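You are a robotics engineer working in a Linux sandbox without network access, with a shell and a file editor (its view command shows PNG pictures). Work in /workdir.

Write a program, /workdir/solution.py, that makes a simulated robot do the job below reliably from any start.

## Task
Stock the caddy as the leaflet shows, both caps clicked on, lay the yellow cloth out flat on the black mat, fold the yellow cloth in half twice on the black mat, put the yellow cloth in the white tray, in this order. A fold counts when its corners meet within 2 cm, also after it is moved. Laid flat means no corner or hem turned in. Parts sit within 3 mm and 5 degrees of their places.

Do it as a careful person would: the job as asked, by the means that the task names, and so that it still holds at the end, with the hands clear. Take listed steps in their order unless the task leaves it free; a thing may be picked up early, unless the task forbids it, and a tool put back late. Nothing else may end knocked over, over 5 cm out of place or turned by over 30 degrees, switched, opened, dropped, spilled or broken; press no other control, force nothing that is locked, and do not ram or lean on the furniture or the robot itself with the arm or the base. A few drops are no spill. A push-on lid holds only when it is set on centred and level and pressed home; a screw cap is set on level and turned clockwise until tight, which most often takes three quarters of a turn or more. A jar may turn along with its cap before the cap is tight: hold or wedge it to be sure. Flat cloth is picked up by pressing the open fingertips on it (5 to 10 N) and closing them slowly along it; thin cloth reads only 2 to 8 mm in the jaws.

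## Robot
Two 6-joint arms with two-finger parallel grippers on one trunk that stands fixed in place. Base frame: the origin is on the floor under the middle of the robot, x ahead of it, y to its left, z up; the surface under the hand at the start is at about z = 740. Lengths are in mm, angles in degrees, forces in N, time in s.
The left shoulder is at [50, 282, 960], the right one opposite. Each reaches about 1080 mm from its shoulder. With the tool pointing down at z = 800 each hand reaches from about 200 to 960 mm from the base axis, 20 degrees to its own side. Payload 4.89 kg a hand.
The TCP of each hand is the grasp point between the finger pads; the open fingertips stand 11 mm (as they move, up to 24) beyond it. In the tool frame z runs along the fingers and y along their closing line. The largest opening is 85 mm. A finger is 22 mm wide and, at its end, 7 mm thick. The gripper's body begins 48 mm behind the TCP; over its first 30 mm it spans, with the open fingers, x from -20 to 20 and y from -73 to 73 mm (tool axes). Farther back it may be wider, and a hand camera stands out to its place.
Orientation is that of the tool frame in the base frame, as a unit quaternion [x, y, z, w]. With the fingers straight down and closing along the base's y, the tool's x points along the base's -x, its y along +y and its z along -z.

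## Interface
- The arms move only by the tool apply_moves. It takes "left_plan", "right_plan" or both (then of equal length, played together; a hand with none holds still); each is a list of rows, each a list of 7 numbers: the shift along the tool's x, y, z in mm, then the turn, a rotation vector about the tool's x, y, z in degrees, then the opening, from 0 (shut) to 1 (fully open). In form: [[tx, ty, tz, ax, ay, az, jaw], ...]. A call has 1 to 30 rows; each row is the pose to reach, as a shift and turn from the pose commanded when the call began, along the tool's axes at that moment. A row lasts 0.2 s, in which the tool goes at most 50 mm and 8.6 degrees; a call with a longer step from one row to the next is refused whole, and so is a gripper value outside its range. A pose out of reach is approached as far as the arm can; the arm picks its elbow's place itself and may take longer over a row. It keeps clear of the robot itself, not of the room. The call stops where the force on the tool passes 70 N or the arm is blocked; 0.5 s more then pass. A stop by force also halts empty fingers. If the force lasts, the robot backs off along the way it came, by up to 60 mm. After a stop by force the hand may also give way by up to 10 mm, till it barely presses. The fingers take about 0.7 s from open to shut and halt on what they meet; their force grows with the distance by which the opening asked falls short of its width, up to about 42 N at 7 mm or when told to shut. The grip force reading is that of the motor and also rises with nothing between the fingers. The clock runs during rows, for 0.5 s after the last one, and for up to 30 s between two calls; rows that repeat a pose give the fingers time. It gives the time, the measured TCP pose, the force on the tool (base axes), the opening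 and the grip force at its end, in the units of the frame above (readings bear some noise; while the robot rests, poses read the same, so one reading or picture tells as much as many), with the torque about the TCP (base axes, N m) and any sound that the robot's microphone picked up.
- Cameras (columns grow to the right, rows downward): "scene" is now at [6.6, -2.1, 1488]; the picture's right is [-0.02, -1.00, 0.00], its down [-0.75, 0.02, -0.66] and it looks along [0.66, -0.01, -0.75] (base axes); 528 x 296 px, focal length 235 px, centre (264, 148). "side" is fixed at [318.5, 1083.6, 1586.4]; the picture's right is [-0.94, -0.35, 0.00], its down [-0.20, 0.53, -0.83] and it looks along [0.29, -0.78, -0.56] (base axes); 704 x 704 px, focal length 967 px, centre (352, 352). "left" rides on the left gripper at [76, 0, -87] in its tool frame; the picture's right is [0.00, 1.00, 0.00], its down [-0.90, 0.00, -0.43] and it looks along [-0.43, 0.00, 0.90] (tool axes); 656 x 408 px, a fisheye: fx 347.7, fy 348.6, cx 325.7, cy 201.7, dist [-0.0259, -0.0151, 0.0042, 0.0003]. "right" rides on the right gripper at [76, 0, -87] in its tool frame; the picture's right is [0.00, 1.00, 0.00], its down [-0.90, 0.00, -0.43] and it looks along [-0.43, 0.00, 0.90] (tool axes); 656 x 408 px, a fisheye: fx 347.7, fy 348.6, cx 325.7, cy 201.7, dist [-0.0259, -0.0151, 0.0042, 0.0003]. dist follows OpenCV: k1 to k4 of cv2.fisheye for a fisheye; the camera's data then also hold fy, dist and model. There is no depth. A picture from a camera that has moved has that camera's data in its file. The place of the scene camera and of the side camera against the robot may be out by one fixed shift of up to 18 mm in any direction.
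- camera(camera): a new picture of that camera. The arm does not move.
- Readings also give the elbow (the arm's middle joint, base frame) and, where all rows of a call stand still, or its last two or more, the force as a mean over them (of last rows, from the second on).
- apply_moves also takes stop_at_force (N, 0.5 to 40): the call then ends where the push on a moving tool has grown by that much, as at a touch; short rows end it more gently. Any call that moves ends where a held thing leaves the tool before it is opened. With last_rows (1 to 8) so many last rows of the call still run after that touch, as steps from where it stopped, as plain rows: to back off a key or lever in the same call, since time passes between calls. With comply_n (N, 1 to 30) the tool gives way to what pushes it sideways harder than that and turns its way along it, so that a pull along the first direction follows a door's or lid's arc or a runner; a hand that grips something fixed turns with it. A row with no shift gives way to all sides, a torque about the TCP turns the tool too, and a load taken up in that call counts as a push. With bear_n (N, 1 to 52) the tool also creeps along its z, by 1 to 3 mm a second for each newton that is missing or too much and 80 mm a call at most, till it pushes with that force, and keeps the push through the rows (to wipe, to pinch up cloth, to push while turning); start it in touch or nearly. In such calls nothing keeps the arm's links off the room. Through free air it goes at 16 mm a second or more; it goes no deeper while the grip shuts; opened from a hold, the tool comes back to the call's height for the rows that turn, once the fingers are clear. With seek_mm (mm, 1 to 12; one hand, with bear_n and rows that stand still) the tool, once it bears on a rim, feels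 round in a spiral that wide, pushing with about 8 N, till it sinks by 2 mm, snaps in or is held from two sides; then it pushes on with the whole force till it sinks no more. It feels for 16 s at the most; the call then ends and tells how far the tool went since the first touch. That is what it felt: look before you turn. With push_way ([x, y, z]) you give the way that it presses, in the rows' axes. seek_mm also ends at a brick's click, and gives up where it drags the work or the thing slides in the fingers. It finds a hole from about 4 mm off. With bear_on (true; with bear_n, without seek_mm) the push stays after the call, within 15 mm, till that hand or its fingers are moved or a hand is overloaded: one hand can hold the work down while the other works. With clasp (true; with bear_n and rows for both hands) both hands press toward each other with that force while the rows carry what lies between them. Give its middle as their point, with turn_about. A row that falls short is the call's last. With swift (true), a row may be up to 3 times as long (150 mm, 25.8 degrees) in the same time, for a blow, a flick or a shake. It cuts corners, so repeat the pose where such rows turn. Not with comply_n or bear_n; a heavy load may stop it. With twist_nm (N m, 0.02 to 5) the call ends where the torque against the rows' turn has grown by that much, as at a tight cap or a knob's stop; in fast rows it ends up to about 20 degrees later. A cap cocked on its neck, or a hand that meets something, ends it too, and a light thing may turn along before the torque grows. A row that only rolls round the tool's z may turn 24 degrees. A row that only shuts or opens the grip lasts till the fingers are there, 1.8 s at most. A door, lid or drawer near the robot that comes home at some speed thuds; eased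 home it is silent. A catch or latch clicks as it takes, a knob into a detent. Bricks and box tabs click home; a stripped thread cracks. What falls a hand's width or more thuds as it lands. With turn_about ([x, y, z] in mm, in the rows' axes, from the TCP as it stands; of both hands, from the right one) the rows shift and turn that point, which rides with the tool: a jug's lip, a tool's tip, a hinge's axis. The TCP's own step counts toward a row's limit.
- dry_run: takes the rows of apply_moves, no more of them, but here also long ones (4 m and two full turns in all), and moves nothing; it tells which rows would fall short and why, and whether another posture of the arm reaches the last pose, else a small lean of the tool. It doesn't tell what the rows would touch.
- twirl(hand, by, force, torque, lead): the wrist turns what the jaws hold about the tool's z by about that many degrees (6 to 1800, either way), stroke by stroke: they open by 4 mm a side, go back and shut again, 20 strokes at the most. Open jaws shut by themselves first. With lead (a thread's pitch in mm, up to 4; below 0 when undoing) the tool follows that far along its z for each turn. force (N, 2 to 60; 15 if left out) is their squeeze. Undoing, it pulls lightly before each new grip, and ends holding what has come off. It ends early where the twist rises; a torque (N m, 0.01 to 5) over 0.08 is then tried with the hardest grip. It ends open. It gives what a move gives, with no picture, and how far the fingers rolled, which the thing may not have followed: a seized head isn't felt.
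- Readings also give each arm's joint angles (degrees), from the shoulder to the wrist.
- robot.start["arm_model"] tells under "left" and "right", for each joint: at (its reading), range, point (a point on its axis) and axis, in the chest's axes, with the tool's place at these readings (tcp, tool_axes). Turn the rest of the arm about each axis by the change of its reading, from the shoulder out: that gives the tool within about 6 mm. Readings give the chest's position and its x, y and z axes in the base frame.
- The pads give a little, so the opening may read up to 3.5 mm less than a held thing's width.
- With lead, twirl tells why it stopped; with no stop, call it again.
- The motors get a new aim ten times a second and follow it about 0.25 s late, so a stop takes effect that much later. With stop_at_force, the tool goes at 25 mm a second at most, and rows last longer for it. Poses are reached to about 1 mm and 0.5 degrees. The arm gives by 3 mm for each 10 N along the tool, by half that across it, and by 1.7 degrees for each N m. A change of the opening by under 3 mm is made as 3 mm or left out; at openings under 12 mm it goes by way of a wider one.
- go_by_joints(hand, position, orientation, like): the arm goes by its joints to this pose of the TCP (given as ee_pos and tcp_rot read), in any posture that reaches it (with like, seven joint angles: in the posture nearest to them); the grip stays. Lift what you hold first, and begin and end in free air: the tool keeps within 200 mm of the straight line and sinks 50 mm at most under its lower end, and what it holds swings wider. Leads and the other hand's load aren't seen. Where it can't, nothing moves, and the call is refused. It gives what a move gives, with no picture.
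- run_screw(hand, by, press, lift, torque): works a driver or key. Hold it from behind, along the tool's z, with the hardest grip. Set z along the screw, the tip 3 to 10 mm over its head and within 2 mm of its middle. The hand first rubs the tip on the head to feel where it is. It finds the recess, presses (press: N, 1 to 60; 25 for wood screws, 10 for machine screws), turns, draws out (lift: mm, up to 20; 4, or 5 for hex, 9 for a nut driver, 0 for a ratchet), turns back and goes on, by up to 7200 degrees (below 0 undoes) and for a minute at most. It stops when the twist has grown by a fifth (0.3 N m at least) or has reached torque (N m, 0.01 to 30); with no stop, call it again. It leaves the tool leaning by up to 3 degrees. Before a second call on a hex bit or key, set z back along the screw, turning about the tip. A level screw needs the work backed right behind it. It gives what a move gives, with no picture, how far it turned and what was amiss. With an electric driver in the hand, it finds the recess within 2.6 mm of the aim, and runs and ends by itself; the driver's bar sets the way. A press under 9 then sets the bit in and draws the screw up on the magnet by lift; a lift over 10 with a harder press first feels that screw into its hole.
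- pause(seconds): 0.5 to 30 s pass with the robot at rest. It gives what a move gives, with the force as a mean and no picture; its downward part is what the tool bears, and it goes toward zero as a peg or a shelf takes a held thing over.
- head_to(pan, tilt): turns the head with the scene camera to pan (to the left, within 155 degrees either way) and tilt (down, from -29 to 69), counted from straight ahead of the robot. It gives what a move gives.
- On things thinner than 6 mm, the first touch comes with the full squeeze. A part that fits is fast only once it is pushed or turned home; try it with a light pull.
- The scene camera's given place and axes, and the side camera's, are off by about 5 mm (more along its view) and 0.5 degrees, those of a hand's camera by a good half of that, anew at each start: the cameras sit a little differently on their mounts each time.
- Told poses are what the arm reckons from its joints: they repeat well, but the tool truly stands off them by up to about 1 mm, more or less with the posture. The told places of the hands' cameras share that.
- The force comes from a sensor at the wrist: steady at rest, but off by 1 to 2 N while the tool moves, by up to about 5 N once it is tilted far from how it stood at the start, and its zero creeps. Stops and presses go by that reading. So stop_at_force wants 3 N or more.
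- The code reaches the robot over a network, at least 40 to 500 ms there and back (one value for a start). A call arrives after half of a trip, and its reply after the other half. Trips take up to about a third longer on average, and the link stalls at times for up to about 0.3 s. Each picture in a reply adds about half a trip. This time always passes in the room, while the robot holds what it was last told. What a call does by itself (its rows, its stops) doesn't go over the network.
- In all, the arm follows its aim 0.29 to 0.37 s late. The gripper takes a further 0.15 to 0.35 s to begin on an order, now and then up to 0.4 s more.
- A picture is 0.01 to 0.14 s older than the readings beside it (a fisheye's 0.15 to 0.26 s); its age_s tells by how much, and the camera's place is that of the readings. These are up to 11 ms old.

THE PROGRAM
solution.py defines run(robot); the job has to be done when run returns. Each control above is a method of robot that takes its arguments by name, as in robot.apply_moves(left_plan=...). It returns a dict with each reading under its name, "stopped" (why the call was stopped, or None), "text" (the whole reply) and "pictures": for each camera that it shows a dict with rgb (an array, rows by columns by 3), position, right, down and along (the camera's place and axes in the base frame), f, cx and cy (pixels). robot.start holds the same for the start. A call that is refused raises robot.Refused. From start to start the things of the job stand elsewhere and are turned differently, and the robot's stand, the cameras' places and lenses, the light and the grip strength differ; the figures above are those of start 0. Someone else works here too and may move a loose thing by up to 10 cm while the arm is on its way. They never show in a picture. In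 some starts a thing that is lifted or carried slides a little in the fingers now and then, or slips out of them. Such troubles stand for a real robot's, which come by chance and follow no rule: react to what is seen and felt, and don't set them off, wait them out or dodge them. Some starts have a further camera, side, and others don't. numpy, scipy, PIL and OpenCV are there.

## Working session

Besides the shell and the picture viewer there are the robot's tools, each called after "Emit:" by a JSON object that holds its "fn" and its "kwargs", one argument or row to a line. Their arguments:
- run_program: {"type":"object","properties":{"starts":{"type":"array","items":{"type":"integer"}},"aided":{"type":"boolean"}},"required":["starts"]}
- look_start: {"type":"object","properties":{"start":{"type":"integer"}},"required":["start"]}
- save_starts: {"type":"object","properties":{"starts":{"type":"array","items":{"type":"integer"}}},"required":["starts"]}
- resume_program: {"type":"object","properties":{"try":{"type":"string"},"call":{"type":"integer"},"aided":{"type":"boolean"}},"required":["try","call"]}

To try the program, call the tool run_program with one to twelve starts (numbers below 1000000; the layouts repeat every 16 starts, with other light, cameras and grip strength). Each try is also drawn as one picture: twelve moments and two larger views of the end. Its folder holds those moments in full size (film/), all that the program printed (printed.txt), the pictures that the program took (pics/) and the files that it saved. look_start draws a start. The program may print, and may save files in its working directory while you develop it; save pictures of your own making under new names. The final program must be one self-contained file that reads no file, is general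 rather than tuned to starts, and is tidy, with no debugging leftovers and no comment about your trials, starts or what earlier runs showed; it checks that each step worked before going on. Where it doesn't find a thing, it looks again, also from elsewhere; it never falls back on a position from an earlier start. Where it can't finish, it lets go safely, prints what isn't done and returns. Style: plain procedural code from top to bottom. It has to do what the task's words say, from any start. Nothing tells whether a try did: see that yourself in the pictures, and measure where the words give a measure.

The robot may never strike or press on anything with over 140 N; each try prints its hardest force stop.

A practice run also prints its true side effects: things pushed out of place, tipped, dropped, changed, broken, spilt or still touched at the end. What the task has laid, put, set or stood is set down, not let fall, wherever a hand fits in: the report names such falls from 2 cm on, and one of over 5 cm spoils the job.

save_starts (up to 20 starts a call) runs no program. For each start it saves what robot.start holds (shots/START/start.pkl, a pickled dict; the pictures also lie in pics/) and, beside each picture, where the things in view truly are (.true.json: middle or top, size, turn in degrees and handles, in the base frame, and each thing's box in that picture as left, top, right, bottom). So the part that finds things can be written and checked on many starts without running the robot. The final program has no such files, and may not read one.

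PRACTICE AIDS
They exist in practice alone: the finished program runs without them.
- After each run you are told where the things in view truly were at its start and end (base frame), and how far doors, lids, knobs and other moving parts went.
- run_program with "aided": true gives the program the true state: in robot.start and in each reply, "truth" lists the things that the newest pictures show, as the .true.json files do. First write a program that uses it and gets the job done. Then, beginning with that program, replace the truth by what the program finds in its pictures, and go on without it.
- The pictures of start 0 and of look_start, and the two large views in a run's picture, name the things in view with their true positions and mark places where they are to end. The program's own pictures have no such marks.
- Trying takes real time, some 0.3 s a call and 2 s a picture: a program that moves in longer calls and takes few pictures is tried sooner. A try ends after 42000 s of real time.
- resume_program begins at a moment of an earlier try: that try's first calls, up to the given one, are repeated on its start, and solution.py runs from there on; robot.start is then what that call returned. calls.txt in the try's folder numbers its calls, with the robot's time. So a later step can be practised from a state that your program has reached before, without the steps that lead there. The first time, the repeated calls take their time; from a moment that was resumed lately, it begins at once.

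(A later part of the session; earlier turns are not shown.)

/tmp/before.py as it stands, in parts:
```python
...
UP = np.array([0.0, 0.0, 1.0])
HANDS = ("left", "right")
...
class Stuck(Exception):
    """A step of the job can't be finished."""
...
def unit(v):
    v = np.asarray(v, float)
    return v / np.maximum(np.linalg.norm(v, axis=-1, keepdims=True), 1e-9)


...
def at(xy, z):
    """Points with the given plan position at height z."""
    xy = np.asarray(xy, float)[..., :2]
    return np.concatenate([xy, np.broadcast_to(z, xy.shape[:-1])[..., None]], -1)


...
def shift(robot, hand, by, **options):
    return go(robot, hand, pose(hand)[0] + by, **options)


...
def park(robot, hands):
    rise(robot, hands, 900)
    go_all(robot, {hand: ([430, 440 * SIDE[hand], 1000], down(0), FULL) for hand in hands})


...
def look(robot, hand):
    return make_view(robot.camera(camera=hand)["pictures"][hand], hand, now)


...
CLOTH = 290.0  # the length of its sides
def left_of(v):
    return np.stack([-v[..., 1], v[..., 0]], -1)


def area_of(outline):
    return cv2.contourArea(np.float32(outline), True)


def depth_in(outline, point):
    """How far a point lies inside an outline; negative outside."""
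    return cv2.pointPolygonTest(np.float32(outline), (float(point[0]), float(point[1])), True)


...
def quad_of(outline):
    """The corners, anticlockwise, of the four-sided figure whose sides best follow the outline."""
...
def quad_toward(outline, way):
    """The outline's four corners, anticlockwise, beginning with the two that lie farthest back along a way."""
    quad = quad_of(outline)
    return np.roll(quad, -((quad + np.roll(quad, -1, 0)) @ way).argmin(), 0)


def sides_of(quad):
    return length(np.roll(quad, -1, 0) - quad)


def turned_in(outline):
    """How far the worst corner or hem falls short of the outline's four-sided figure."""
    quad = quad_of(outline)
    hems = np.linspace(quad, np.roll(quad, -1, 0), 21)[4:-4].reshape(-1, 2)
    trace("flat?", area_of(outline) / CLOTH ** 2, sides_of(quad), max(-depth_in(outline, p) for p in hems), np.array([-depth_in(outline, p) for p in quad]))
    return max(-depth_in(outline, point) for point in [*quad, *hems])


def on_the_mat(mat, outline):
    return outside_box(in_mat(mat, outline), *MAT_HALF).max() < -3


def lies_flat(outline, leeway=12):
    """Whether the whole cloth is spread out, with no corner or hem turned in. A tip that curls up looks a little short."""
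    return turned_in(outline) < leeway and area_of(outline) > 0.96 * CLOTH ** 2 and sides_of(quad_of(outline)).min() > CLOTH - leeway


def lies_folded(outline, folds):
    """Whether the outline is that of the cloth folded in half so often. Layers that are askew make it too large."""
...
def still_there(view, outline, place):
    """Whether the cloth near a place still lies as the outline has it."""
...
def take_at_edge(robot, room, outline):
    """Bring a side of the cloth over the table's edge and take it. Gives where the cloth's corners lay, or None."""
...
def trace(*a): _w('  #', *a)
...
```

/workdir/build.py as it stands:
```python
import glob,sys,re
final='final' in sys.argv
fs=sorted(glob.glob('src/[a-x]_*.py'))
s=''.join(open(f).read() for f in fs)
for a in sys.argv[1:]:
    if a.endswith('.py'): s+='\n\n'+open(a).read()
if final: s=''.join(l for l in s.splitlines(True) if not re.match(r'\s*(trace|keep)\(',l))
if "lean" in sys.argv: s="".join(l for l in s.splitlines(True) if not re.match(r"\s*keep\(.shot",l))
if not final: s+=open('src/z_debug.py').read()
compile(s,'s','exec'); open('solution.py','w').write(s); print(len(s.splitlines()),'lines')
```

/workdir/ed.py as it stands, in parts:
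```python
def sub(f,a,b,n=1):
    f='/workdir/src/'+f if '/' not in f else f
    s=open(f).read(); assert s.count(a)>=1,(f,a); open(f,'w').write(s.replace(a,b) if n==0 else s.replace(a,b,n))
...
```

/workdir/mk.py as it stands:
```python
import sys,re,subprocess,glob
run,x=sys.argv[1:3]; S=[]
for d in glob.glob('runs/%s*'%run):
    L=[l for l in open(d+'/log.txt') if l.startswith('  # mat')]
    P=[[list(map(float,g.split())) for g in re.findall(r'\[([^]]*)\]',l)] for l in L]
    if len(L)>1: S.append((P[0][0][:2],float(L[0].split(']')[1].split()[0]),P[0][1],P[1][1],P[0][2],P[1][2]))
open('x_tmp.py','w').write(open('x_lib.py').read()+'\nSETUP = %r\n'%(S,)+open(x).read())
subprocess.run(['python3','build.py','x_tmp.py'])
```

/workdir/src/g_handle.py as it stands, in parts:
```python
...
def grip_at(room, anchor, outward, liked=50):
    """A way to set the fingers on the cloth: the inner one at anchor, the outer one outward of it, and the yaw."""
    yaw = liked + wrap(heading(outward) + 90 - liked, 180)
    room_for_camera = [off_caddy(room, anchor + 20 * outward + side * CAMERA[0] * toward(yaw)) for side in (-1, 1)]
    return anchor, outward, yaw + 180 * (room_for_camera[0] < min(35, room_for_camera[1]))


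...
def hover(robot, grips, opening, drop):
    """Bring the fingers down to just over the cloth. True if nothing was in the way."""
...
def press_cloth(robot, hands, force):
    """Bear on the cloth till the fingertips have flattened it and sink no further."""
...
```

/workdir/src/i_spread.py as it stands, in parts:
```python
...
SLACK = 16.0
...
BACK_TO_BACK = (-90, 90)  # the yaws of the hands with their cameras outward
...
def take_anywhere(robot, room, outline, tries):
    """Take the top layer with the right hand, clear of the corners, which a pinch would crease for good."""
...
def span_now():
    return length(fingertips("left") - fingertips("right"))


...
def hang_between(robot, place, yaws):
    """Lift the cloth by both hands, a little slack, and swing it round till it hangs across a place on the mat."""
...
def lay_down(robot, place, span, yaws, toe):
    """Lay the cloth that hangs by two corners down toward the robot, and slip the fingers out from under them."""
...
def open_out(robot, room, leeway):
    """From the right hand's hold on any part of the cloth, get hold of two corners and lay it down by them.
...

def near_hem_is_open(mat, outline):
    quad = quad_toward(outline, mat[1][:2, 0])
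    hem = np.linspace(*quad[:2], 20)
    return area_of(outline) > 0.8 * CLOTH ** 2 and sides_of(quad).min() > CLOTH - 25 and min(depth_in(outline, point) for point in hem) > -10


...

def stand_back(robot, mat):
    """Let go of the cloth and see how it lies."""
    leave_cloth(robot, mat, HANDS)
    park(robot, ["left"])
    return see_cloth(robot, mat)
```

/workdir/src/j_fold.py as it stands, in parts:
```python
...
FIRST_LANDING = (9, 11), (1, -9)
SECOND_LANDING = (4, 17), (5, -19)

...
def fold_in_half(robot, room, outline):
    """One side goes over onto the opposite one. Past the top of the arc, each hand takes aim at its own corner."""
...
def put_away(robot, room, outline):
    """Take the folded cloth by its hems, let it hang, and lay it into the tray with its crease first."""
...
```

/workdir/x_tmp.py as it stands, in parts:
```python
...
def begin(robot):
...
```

View /workdir/v/a.png

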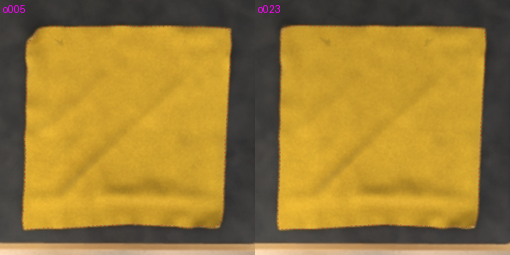

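```bash
cd /workdir && cat ed.py && PYTHONPATH=. python3 - <<'E'
p='src/i_spread.py'; s=open(p).read()
old=s[s.index('def near_hem_is_open'):s.index('def stand_back')]
new='''def nearly_open(outline):
    return area_of(outline) > 0.8 * CLOTH ** 2 and sides_of(quad_of(outline)).min() > CLOTH - 25


def near_hem_is_open(mat, outline):
    hem = np.linspace(*quad_toward(outline, mat[1][:2, 0])[:2], 20)
    return nearly_open(outline) and min(depth_in(outline, point) for point in hem) > -10


def stroke_out(robot, room, outline, corner):
    """Sweep the fingertips close over the cloth toward a corner that stands up or is turned over."""
    hand, other = HANDS if corner[1] > 0 else HANDS[::-1]
    outward, run_up = unit(corner - outline.mean(0)), 22 - 2 * depth_in(outline, corner)
    grip = grip_at(room, corner - run_up * outward - 7 * left_of(outward), left_of(outward), 0)
    park(robot, [other])
    if hover(robot, {hand: grip}, 14, 0) and still_there(look(robot, hand), outline, corner):
        press_cloth(robot, [hand], 5)
        shift(robot, hand, 4 * UP)
        shift(robot, hand, at((run_up - 10) * outward, 0), step=5, stop_at_force=5)


def smooth_corners(robot, room):
    """Let go of the cloth and, if it lies nearly open, stroke out the corners that fall short. Gives its outline."""
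    outline = stand_back(robot, room["mat"])
    short = [corner for corner in quad_of(outline) if -40 < depth_in(outline, corner) < -8]
    if not (short and nearly_open(outline) and on_the_mat(room["mat"], outline)):
        return outline
    for corner in short:
        trace("stroke", corner)
        stroke_out(robot, room, outline, corner)
    return stand_back(robot, room["mat"])


def spread_cloth(robot, room, outline):
    """Work on the cloth till it lies flat on the mat. Gives its outline."""
    relaid = False
    while not (lies_flat(outline, min(10.5 + 1.25 * room["tries"], 20)) and on_the_mat(room["mat"], outline)):
        relaid = not relaid and near_hem_is_open(room["mat"], outline)
        if relaid:
            trace("DO hem")
            if take_at_edge(robot, room, outline) is not None and hang_between(robot, room["middle"], BACK_TO_BACK):
                lay_down(robot, room["middle"], span_now() + SLACK, BACK_TO_BACK, 0)
        elif room["tries"] < 12:
            trace("DO open")
            if take_anywhere(robot, room, outline, room["tries"]):
                open_out(robot, room, 7 + room["tries"])
            room["tries"] += 1
        else:
            raise Stuck("the cloth could not be laid out flat")
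        outline = smooth_corners(robot, room)
    return outline


'''
open(p,'w').write(s.replace(old,new))
p='src/j_fold.py'; s=open(p).read()
open(p,'w').write(s.replace('SECOND_LANDING = (4, 17), (5, -19)','SECOND_LANDING = (2, 17), (4, -19)'))
E
cat > x_e14.py <<'E'
def run(robot):
    room = begin(robot); mat = room["mat"]; room["tries"] = 1
    outline = smooth_corners(robot, room); turned_in(outline)
    for corner in quad_of(outline):
        stroke_out(robot, room, outline, corner)
    outline = stand_back(robot, mat); turned_in(outline)
E
python3 mk.py 127_start311 x_e14.py
```

```text
def sub(f,a,b,n=1):
    f='/workdir/src/'+f if '/' not in f else f
    s=open(f).read(); assert s.count(a)>=1,(f,a); open(f,'w').write(s.replace(a,b) if n==0 else s.replace(a,b,n))
def between(f,a,b,new):
    f='/workdir/src/'+f; s=open(f).read(); i=s.index(a); j=s.index(b,i) if b else len(s); open(f,'w').write(s[:i]+new+s[j:])
1885 lines
```

Emit:
{"fn": "resume_program", "kwargs": {
  "try": "127_start311",
  "call": 420,
  "aided": true
}}

```text
start 311: the program ran to its end; ended at 1065 s after 61 calls; force stops 0; side effects: none; picture: runs/133_start311/film.png
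truly, at the start (base frame, mm): cleaning caddy middle [762.0, 356.0, 756.0], turned -176.0 degrees; screen spray middle [602.0, 297.0, 792.0], turned -162.0 degrees; dusting brush middle [596.0, 376.0, 787.0], turned -50.0 degrees; swab tube middle [529.0, 302.0, 773.0], turned -17.0 degrees; spray cap middle [476.0, 247.0, 754.0], turned -140.0 degrees; swab tube top middle [539.0, 361.0, 750.0], turned 76.0 degrees; yellow cloth middle [883.0, -337.0, 763.0], its own corners [[873.0, -345.0, 741.0], [982.0, -318.0, 742.0], [879.0, -392.0, 774.0], [778.0, -367.0, 741.0]], 23% lying open; black mat top [697.0, -37.0, 742.0], turned -90.0 degrees; white tray top [626.0, -402.0, 744.0], turned -90.0 degrees; white tray middle [626.0, -402.0, 752.0], turned -90.0 degrees
truly, at the end (base frame, mm): cleaning caddy middle [763.0, 356.0, 756.0], turned -176.0 degrees; screen spray middle [810.0, 359.0, 797.0], turned -121.0 degrees; dusting brush middle [761.0, 355.0, 793.0], turned -50.0 degrees; swab tube middle [716.0, 352.0, 779.0], turned -17.0 degrees; spray cap middle [810.0, 359.0, 840.0], turned -133.0 degrees; swab tube top middle [716.0, 352.0, 813.0], turned 78.0 degrees; yellow cloth middle [636.0, -92.0, 744.0], its own corners [[780.0, -244.0, 743.0], [776.0, 45.0, 759.0], [487.0, 55.0, 744.0], [488.0, -226.0, 755.0]], 98% lying open; black mat top [697.0, -37.0, 742.0], turned -90.0 degrees; white tray top [626.0, -402.0, 744.0], turned -90.0 degrees; leaflet middle [1052.0, 12.0, 873.0], turned -90.0 degrees
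truly, parts that move: teal kit box right front ear turns from 90 (shut) to 0 (open) degrees: -0 at the start, -0 to -0 on the way, -0 at the end; teal kit box inner wall turns from 90 (shut) to 0 (open) degrees: -0 at the start, -0 to -0 on the way, -0 at the end
```

```bash
cd /workdir && grep -E "REL|TRUE|flat|folded|stroke|shift|approached|meet" runs/133_start311/log.txt | grep -v CAM | cut -c1-150
```

```text
  # TRUE [[780, -244, 743], [763, 34, 759], [487, 55, 745], [493, -222, 762]] 0.97 762.00 CENTRE 636.24 -94.31 gaps [277, 278, 279, 288, 372, 419]
  # stroke [782.79  49.03]
11 stroke_out/press_cloth 9 t969 4s l [746.0, 14.2, 767.6] F[-1, 0, 6] w14.0 g0  
12 stroke_out/press_cloth 4 t971 3s l [746.0, 14.3, 767.6] F[-1, -1, 5] w14.0 g0  
13 shift/go_through 1 t972 2s l [746.0, 14.2, 768.5] F[0, -1, 0] w14.0 g0  
14 shift/go_through 9 t974 5s l [775.5, 42.0, 768.7] F[0, -1, 0] w14.0 g0  
  # TRUE [[780, -244, 743], [776, 45, 759], [487, 55, 745], [493, -222, 762]] 0.98 762.00 CENTRE 636.24 -94.31 gaps [278, 288, 289, 290, 389, 419]
  # flat? 1.01 [286.72 296.99 294.42 288.07] 3.88 [3.46 4.84 6.11 1.71]
25 stroke_out/press_cloth 9 t998 4s r [515.2, -212.1, 767.6] F[-6, -2, 18] w14.5 g0  
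26 stroke_out/press_cloth 4 t1000 3s r [514.8, -212.2, 767.8] F[-2, 0, 5] w14.5 g0  
27 shift/go_through 1 t1001 2s r [514.8, -211.8, 770.8] F[-1, 0, 0] w14.5 g0  
28 shift/go_through 4 t1002 2s r [501.3, -225.1, 770.8] F[0, 0, 0] w14.5 g0  
34 stroke_out/press_cloth 9 t1015 4s r [759.7, -222.7, 767.8] F[-3, 0, 6] w14.5 g0  
35 stroke_out/press_cloth 4 t1016 2s r [759.7, -222.7, 767.8] F[-3, 0, 5] w14.5 g0  
36 shift/go_through 1 t1018 2s r [759.8, -223.0, 770.6] F[-1, 0, 0] w14.5 g0  
37 shift/go_through 5 t1019 2s r [774.3, -239.1, 770.5] F[-1, 1, 0] w14.5 g0  
43 stroke_out/press_cloth 9 t1033 3s l [759.1, 28.1, 768.0] F[-1, 0, 6] w14.0 g0  
44 stroke_out/press_cloth 4 t1035 3s l [759.1, 28.1, 768.0] F[-1, 0, 5] w14.0 g0  
45 shift/go_through 1 t1036 2s l [759.1, 27.8, 769.8] F[0, -1, 0] w14.0 g0  
46 shift/go_through 5 t1038 3s l [776.6, 44.5, 769.9] F[0, -1, 0] w14.0 g0  
52 stroke_out/press_cloth 9 t1050 3s l [507.0, 37.8, 767.9] F[-1, 0, 5] w14.0 g1  
53 stroke_out/press_cloth 4 t1051 2s l [507.0, 37.8, 767.8] F[-1, 0, 5] w14.0 g0  
54 shift/go_through 1 t1052 1s l [507.3, 37.9, 769.7] F[0, 0, 0] w14.0 g0  
55 shift/go_through 4 t1054 2s l [496.7, 49.0, 770.1] F[1, -1, 0] w14.0 g0  
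  # TRUE [[780, -244, 743], [776, 45, 759], [487, 55, 744], [488, -226, 755]] 0.98 759.00 CENTRE 635.49 -94.31 gaps [281, 289, 290, 293, 395, 419]
  # flat? 1.01 [289.25 296.94 292.82 287.85] 3.15 [2.14 4.3  6.02 1.1 ]
```

```bash
cd /workdir && PYTHONPATH=. python3 - <<'E'
from ed import *
sub('i_spread.py','22 - 2 * depth_in','38 - 2 * depth_in')
sub('i_spread.py','corner) < -8]','corner) < 8]')
E
cat > x_e15.py <<'E'
def run(robot):
    room = begin(robot); mat = room["mat"]; room["tries"] = 0
    lay_down(robot, room["middle"], span_now() - 4, (-90, -90), 45)
    outline = smooth_corners(robot, room); turned_in(outline)
    for k in (1, 2):
        fold_in_half(robot, room, outline)
        outline = stand_back(robot, mat); lies_folded(outline, k)
    put_away(robot, room, outline)
    outline = stand_back(robot, mat); lies_folded(outline, 2)
E
python3 mk.py 127_start327 x_e15.py
```

```text
1888 lines
```

Emit:
{"fn": "resume_program", "kwargs": {
  "try": "127_start327",
  "call": 229,
  "aided": true
}}

```text
start 327: the program ran to its end; ended at 765 s after 157 calls; force stops 0; side effects: none; picture: runs/134_start327/film.png
truly, at the start (base frame, mm): cleaning caddy middle [762.0, 356.0, 756.0], turned -176.0 degrees; screen spray middle [602.0, 297.0, 792.0], turned -162.0 degrees; dusting brush middle [596.0, 376.0, 787.0], turned -50.0 degrees; swab tube middle [529.0, 302.0, 773.0], turned -17.0 degrees; spray cap middle [476.0, 247.0, 754.0], turned -140.0 degrees; swab tube top middle [539.0, 361.0, 750.0], turned 76.0 degrees; yellow cloth middle [883.0, -337.0, 763.0], its own corners [[873.0, -345.0, 741.0], [982.0, -318.0, 742.0], [879.0, -391.0, 774.0], [778.0, -367.0, 741.0]], 23% lying open; black mat top [697.0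, -37.0, 742.0], turned -90.0 degrees; white tray top [626.0, -402.0, 744.0], turned -90.0 degrees; white tray middle [626.0, -402.0, 752.0], turned -90.0 degrees; battery packet middle [576.0, -582.0, 748.0], turned 3.0 degrees; bit packet middle [696.0, -582.0, 748.0], turned -4.0 degrees
truly, at the end (base frame, mm): cleaning caddy middle [762.0, 356.0, 756.0], turned -176.0 degrees; screen spray middle [808.0, 359.0, 797.0], turned -122.0 degrees; dusting brush middle [760.0, 355.0, 793.0], turned -50.0 degrees; swab tube middle [716.0, 352.0, 779.0], turned -18.0 degrees; spray cap middle [808.0, 359.0, 840.0], turned -139.0 degrees; swab tube top middle [716.0, 352.0, 813.0], turned 76.0 degrees; yellow cloth middle [633.0, -409.0, 748.0], its own corners [[564.0, -337.0, 746.0], [566.0, -338.0, 750.0], [569.0, -333.0, 751.0], [570.0, -345.0, 765.0]], 25% lying open; black mat top [697.0, -37.0, 742.0], turned -90.0 degrees; white tray top [626.0, -402.0, 744.0], turned -90.0 degrees; leaflet middle [1052.0, 12.0, 873.0], turned -90.0 degrees
truly, parts that move: teal kit box right front ear turns from 90 (shut) to 0 (open) degrees: -0 at the start, -0 to -0 on the way, -0 at the end; teal kit box inner wall turns from 90 (shut) to 0 (open) degrees: -0 at the start, -0 to -0 on the way, -0 at the end; teal kit box wall top turns from 90 (shut) to 0 (open) degrees: -0 at the start, -0 to -0 on the way, -0 at the end; teal kit box front wall turns from 90 (shut) to 0 (open) degrees: -0 at the start, -0 to -0 on the way, -0 at the end
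```

```bash
cd /workdir && grep -E "REL|TRUE|flat|folded|stroke|shift|approached|meet" runs/134_start327/log.txt | grep -v CAM | cut -c1-150
```

```text
  # TRUE [[781, -240, 749], [486, -230, 749], [487, 59, 748], [782, 52, 743]] 0.99 750.00 CENTRE 636.57 -91.14 gaps [289, 292, 295, 295, 409, 419]
  # stroke [ 491.56 -231.57]
17 stroke_out/press_cloth 9 t501 3s r [518.8, -206.0, 768.3] F[0, 0, 1] w13.6 g0  
18 stroke_out/press_cloth 4 t502 3s r [519.0, -205.4, 767.8] F[-1, -1, 6] w13.6 g0  
19 shift/go_through 1 t503 2s r [518.7, -205.3, 770.4] F[-1, 0, 0] w13.6 g0  
20 shift/go_through 6 t505 3s r [499.4, -224.8, 771.0] F[0, 0, -1] w13.6 g0  
  # stroke [ 783.81 -241.92]
26 stroke_out/press_cloth 9 t516 3s r [754.4, -212.0, 768.2] F[1, -2, 4] w13.6 g0  
27 stroke_out/press_cloth 4 t518 2s r [754.6, -212.0, 768.1] F[-2, -2, 6] w13.6 g0  
28 shift/go_through 1 t519 1s r [754.4, -212.1, 769.2] F[0, -2, 0] w13.6 g0  
29 shift/go_through 7 t521 3s r [777.1, -234.8, 769.0] F[-1, -1, -1] w13.6 g0  
  # stroke [783.99  51.35]
35 stroke_out/press_cloth 9 t534 3s l [751.3, 19.7, 768.0] F[-1, 1, 5] w14.0 g1  
36 stroke_out/press_cloth 4 t536 2s l [751.3, 19.7, 768.0] F[-1, 0, 5] w14.0 g0  
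37 shift/go_through 1 t537 1s l [751.4, 19.6, 769.2] F[0, 0, 1] w14.0 g0  
38 shift/go_through 8 t539 3s l [776.9, 44.3, 769.2] F[0, 0, 0] w14.0 g0  
  # stroke [490.6   58.84]
44 stroke_out/press_cloth 9 t550 4s l [517.5, 30.3, 767.9] F[-1, 1, 6] w14.0 g0  
45 stroke_out/press_cloth 4 t551 4s l [517.5, 30.3, 767.9] F[-1, 1, 7] w14.0 g0  
46 shift/go_through 1 t552 2s l [517.4, 30.3, 769.8] F[1, 0, 0] w14.0 g0  
47 shift/go_through 6 t554 3s l [497.7, 51.6, 769.8] F[0, 0, 0] w14.0 g0  
  # TRUE [[768, -253, 746], [473, -244, 743], [476, 51, 744], [772, 40, 743]] 0.99 748.00 CENTRE 623.32 -100.89 gaps [293, 295, 295, 296, 412, 422]
  # flat? 1.03 [295.73 293.33 293.39 294.28] 1.26 [1.09 2.54 3.01 2.49]
  # TRUE [[729, -254, 747], [435, -242, 735], [437, 49, 737], [733, 39, 743]] 0.99 749.00 CENTRE 585.82 -103.14 gaps [291, 293, 294, 296, 410, 421]
  # TRUE [[730, -251, 747], [729, -250, 749], [723, 43, 744], [722, 42, 743]] 0.50 761.00 CENTRE 655.57 -106.14 gaps [2, 2, 292, 293, 293, 294]
  # folded? 1 [-1.97 -1.49  5.81  6.65] 6.34 8.10
  # TRUE [[732, -36, 748], [730, -37, 750], [439, -34, 731], [450, -34, 726]] 0.51 752.00 CENTRE 584.32 -107.64 gaps [3, 12, 281, 283, 292, 293]
  # TRUE [[729, -35, 747], [728, -36, 748], [738, -37, 750], [727, -40, 765]] 0.27 765.00 CENTRE 666.07 -109.89 gaps [2, 10, 10, 17, 19, 19]
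  # folded? 2 [-2.98 -0.66 -0.32  5.74] 4.05 4.00
  # TRUE [[443, 44, 736], [444, 43, 742], [445, 50, 744], [444, 37, 763]] 0.26 763.00 CENTRE 512.32 -30.39 gaps [6, 7, 10, 22, 23, 28]
  # TRUE [[564, -337, 746], [566, -338, 750], [569, -333, 751], [570, -345, 765]] 0.25 765.00 CENTRE 636.93 -413.64 gaps [5, 6, 8, 17, 18, 21]
  # folded? 2 [-3.03 -2.61 -2.35 -0.37] 5.43 4.71
```

```bash
cd /workdir && PYTHONPATH=. python3 - <<'E'
from ed import *
sub('i_spread.py','corner) < 8]','corner) < -6]')
E
python3 build.py final && cp solution.py solution_135.py && rm -rf src_old11 && cp -r src src_old11 && diff solution_118.py solution.py; python3 -m pyflakes solution.py 2>&1 | head
```

```text
1752 lines
1554a1555,1558
> def nearly_open(outline):
>     return area_of(outline) > 0.8 * CLOTH ** 2 and sides_of(quad_of(outline)).min() > CLOTH - 25
> 
> 
1556,1558c1560,1584
<     quad = quad_toward(outline, mat[1][:2, 0])
<     hem = np.linspace(*quad[:2], 20)
<     return area_of(outline) > 0.8 * CLOTH ** 2 and sides_of(quad).min() > CLOTH - 25 and min(depth_in(outline, point) for point in hem) > -10
---
>     hem = np.linspace(*quad_toward(outline, mat[1][:2, 0])[:2], 20)
>     return nearly_open(outline) and min(depth_in(outline, point) for point in hem) > -10
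> 
> 
> def stroke_out(robot, room, outline, corner):
>     """Sweep the fingertips close over the cloth toward a corner that stands up or is turned over."""
>     hand, other = HANDS if corner[1] > 0 else HANDS[::-1]
>     outward, run_up = unit(corner - outline.mean(0)), 38 - 2 * depth_in(outline, corner)
>     grip = grip_at(room, corner - run_up * outward - 7 * left_of(outward), left_of(outward), 0)
>     park(robot, [other])
>     if hover(robot, {hand: grip}, 14, 0) and still_there(look(robot, hand), outline, corner):
>         press_cloth(robot, [hand], 5)
>         shift(robot, hand, 4 * UP)
>         shift(robot, hand, at((run_up - 10) * outward, 0), step=5, stop_at_force=5)
> 
> 
> def smooth_corners(robot, room):
>     """Let go of the cloth and, if it lies nearly open, stroke out the corners that fall short. Gives its outline."""
>     outline = stand_back(robot, room["mat"])
>     short = [corner for corner in quad_of(outline) if -40 < depth_in(outline, corner) < -6]
>     if not (short and nearly_open(outline) and on_the_mat(room["mat"], outline)):
>         return outline
>     for corner in short:
>         stroke_out(robot, room, outline, corner)
>     return stand_back(robot, room["mat"])
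1564c1590
<     while not (lies_flat(outline, min(9 + 3 * room["tries"] + 2 * relaid, 20)) and on_the_mat(room["mat"], outline)):
---
>     while not (lies_flat(outline, min(10.5 + 1.25 * room["tries"], 20)) and on_the_mat(room["mat"], outline)):
1575c1601
<         outline = stand_back(robot, room["mat"])
---
>         outline = smooth_corners(robot, room)
1590c1616
< SECOND_LANDING = (4, 17), (5, -19)
---
> SECOND_LANDING = (2, 17), (4, -19)
python3.13: No module named pyflakes
```

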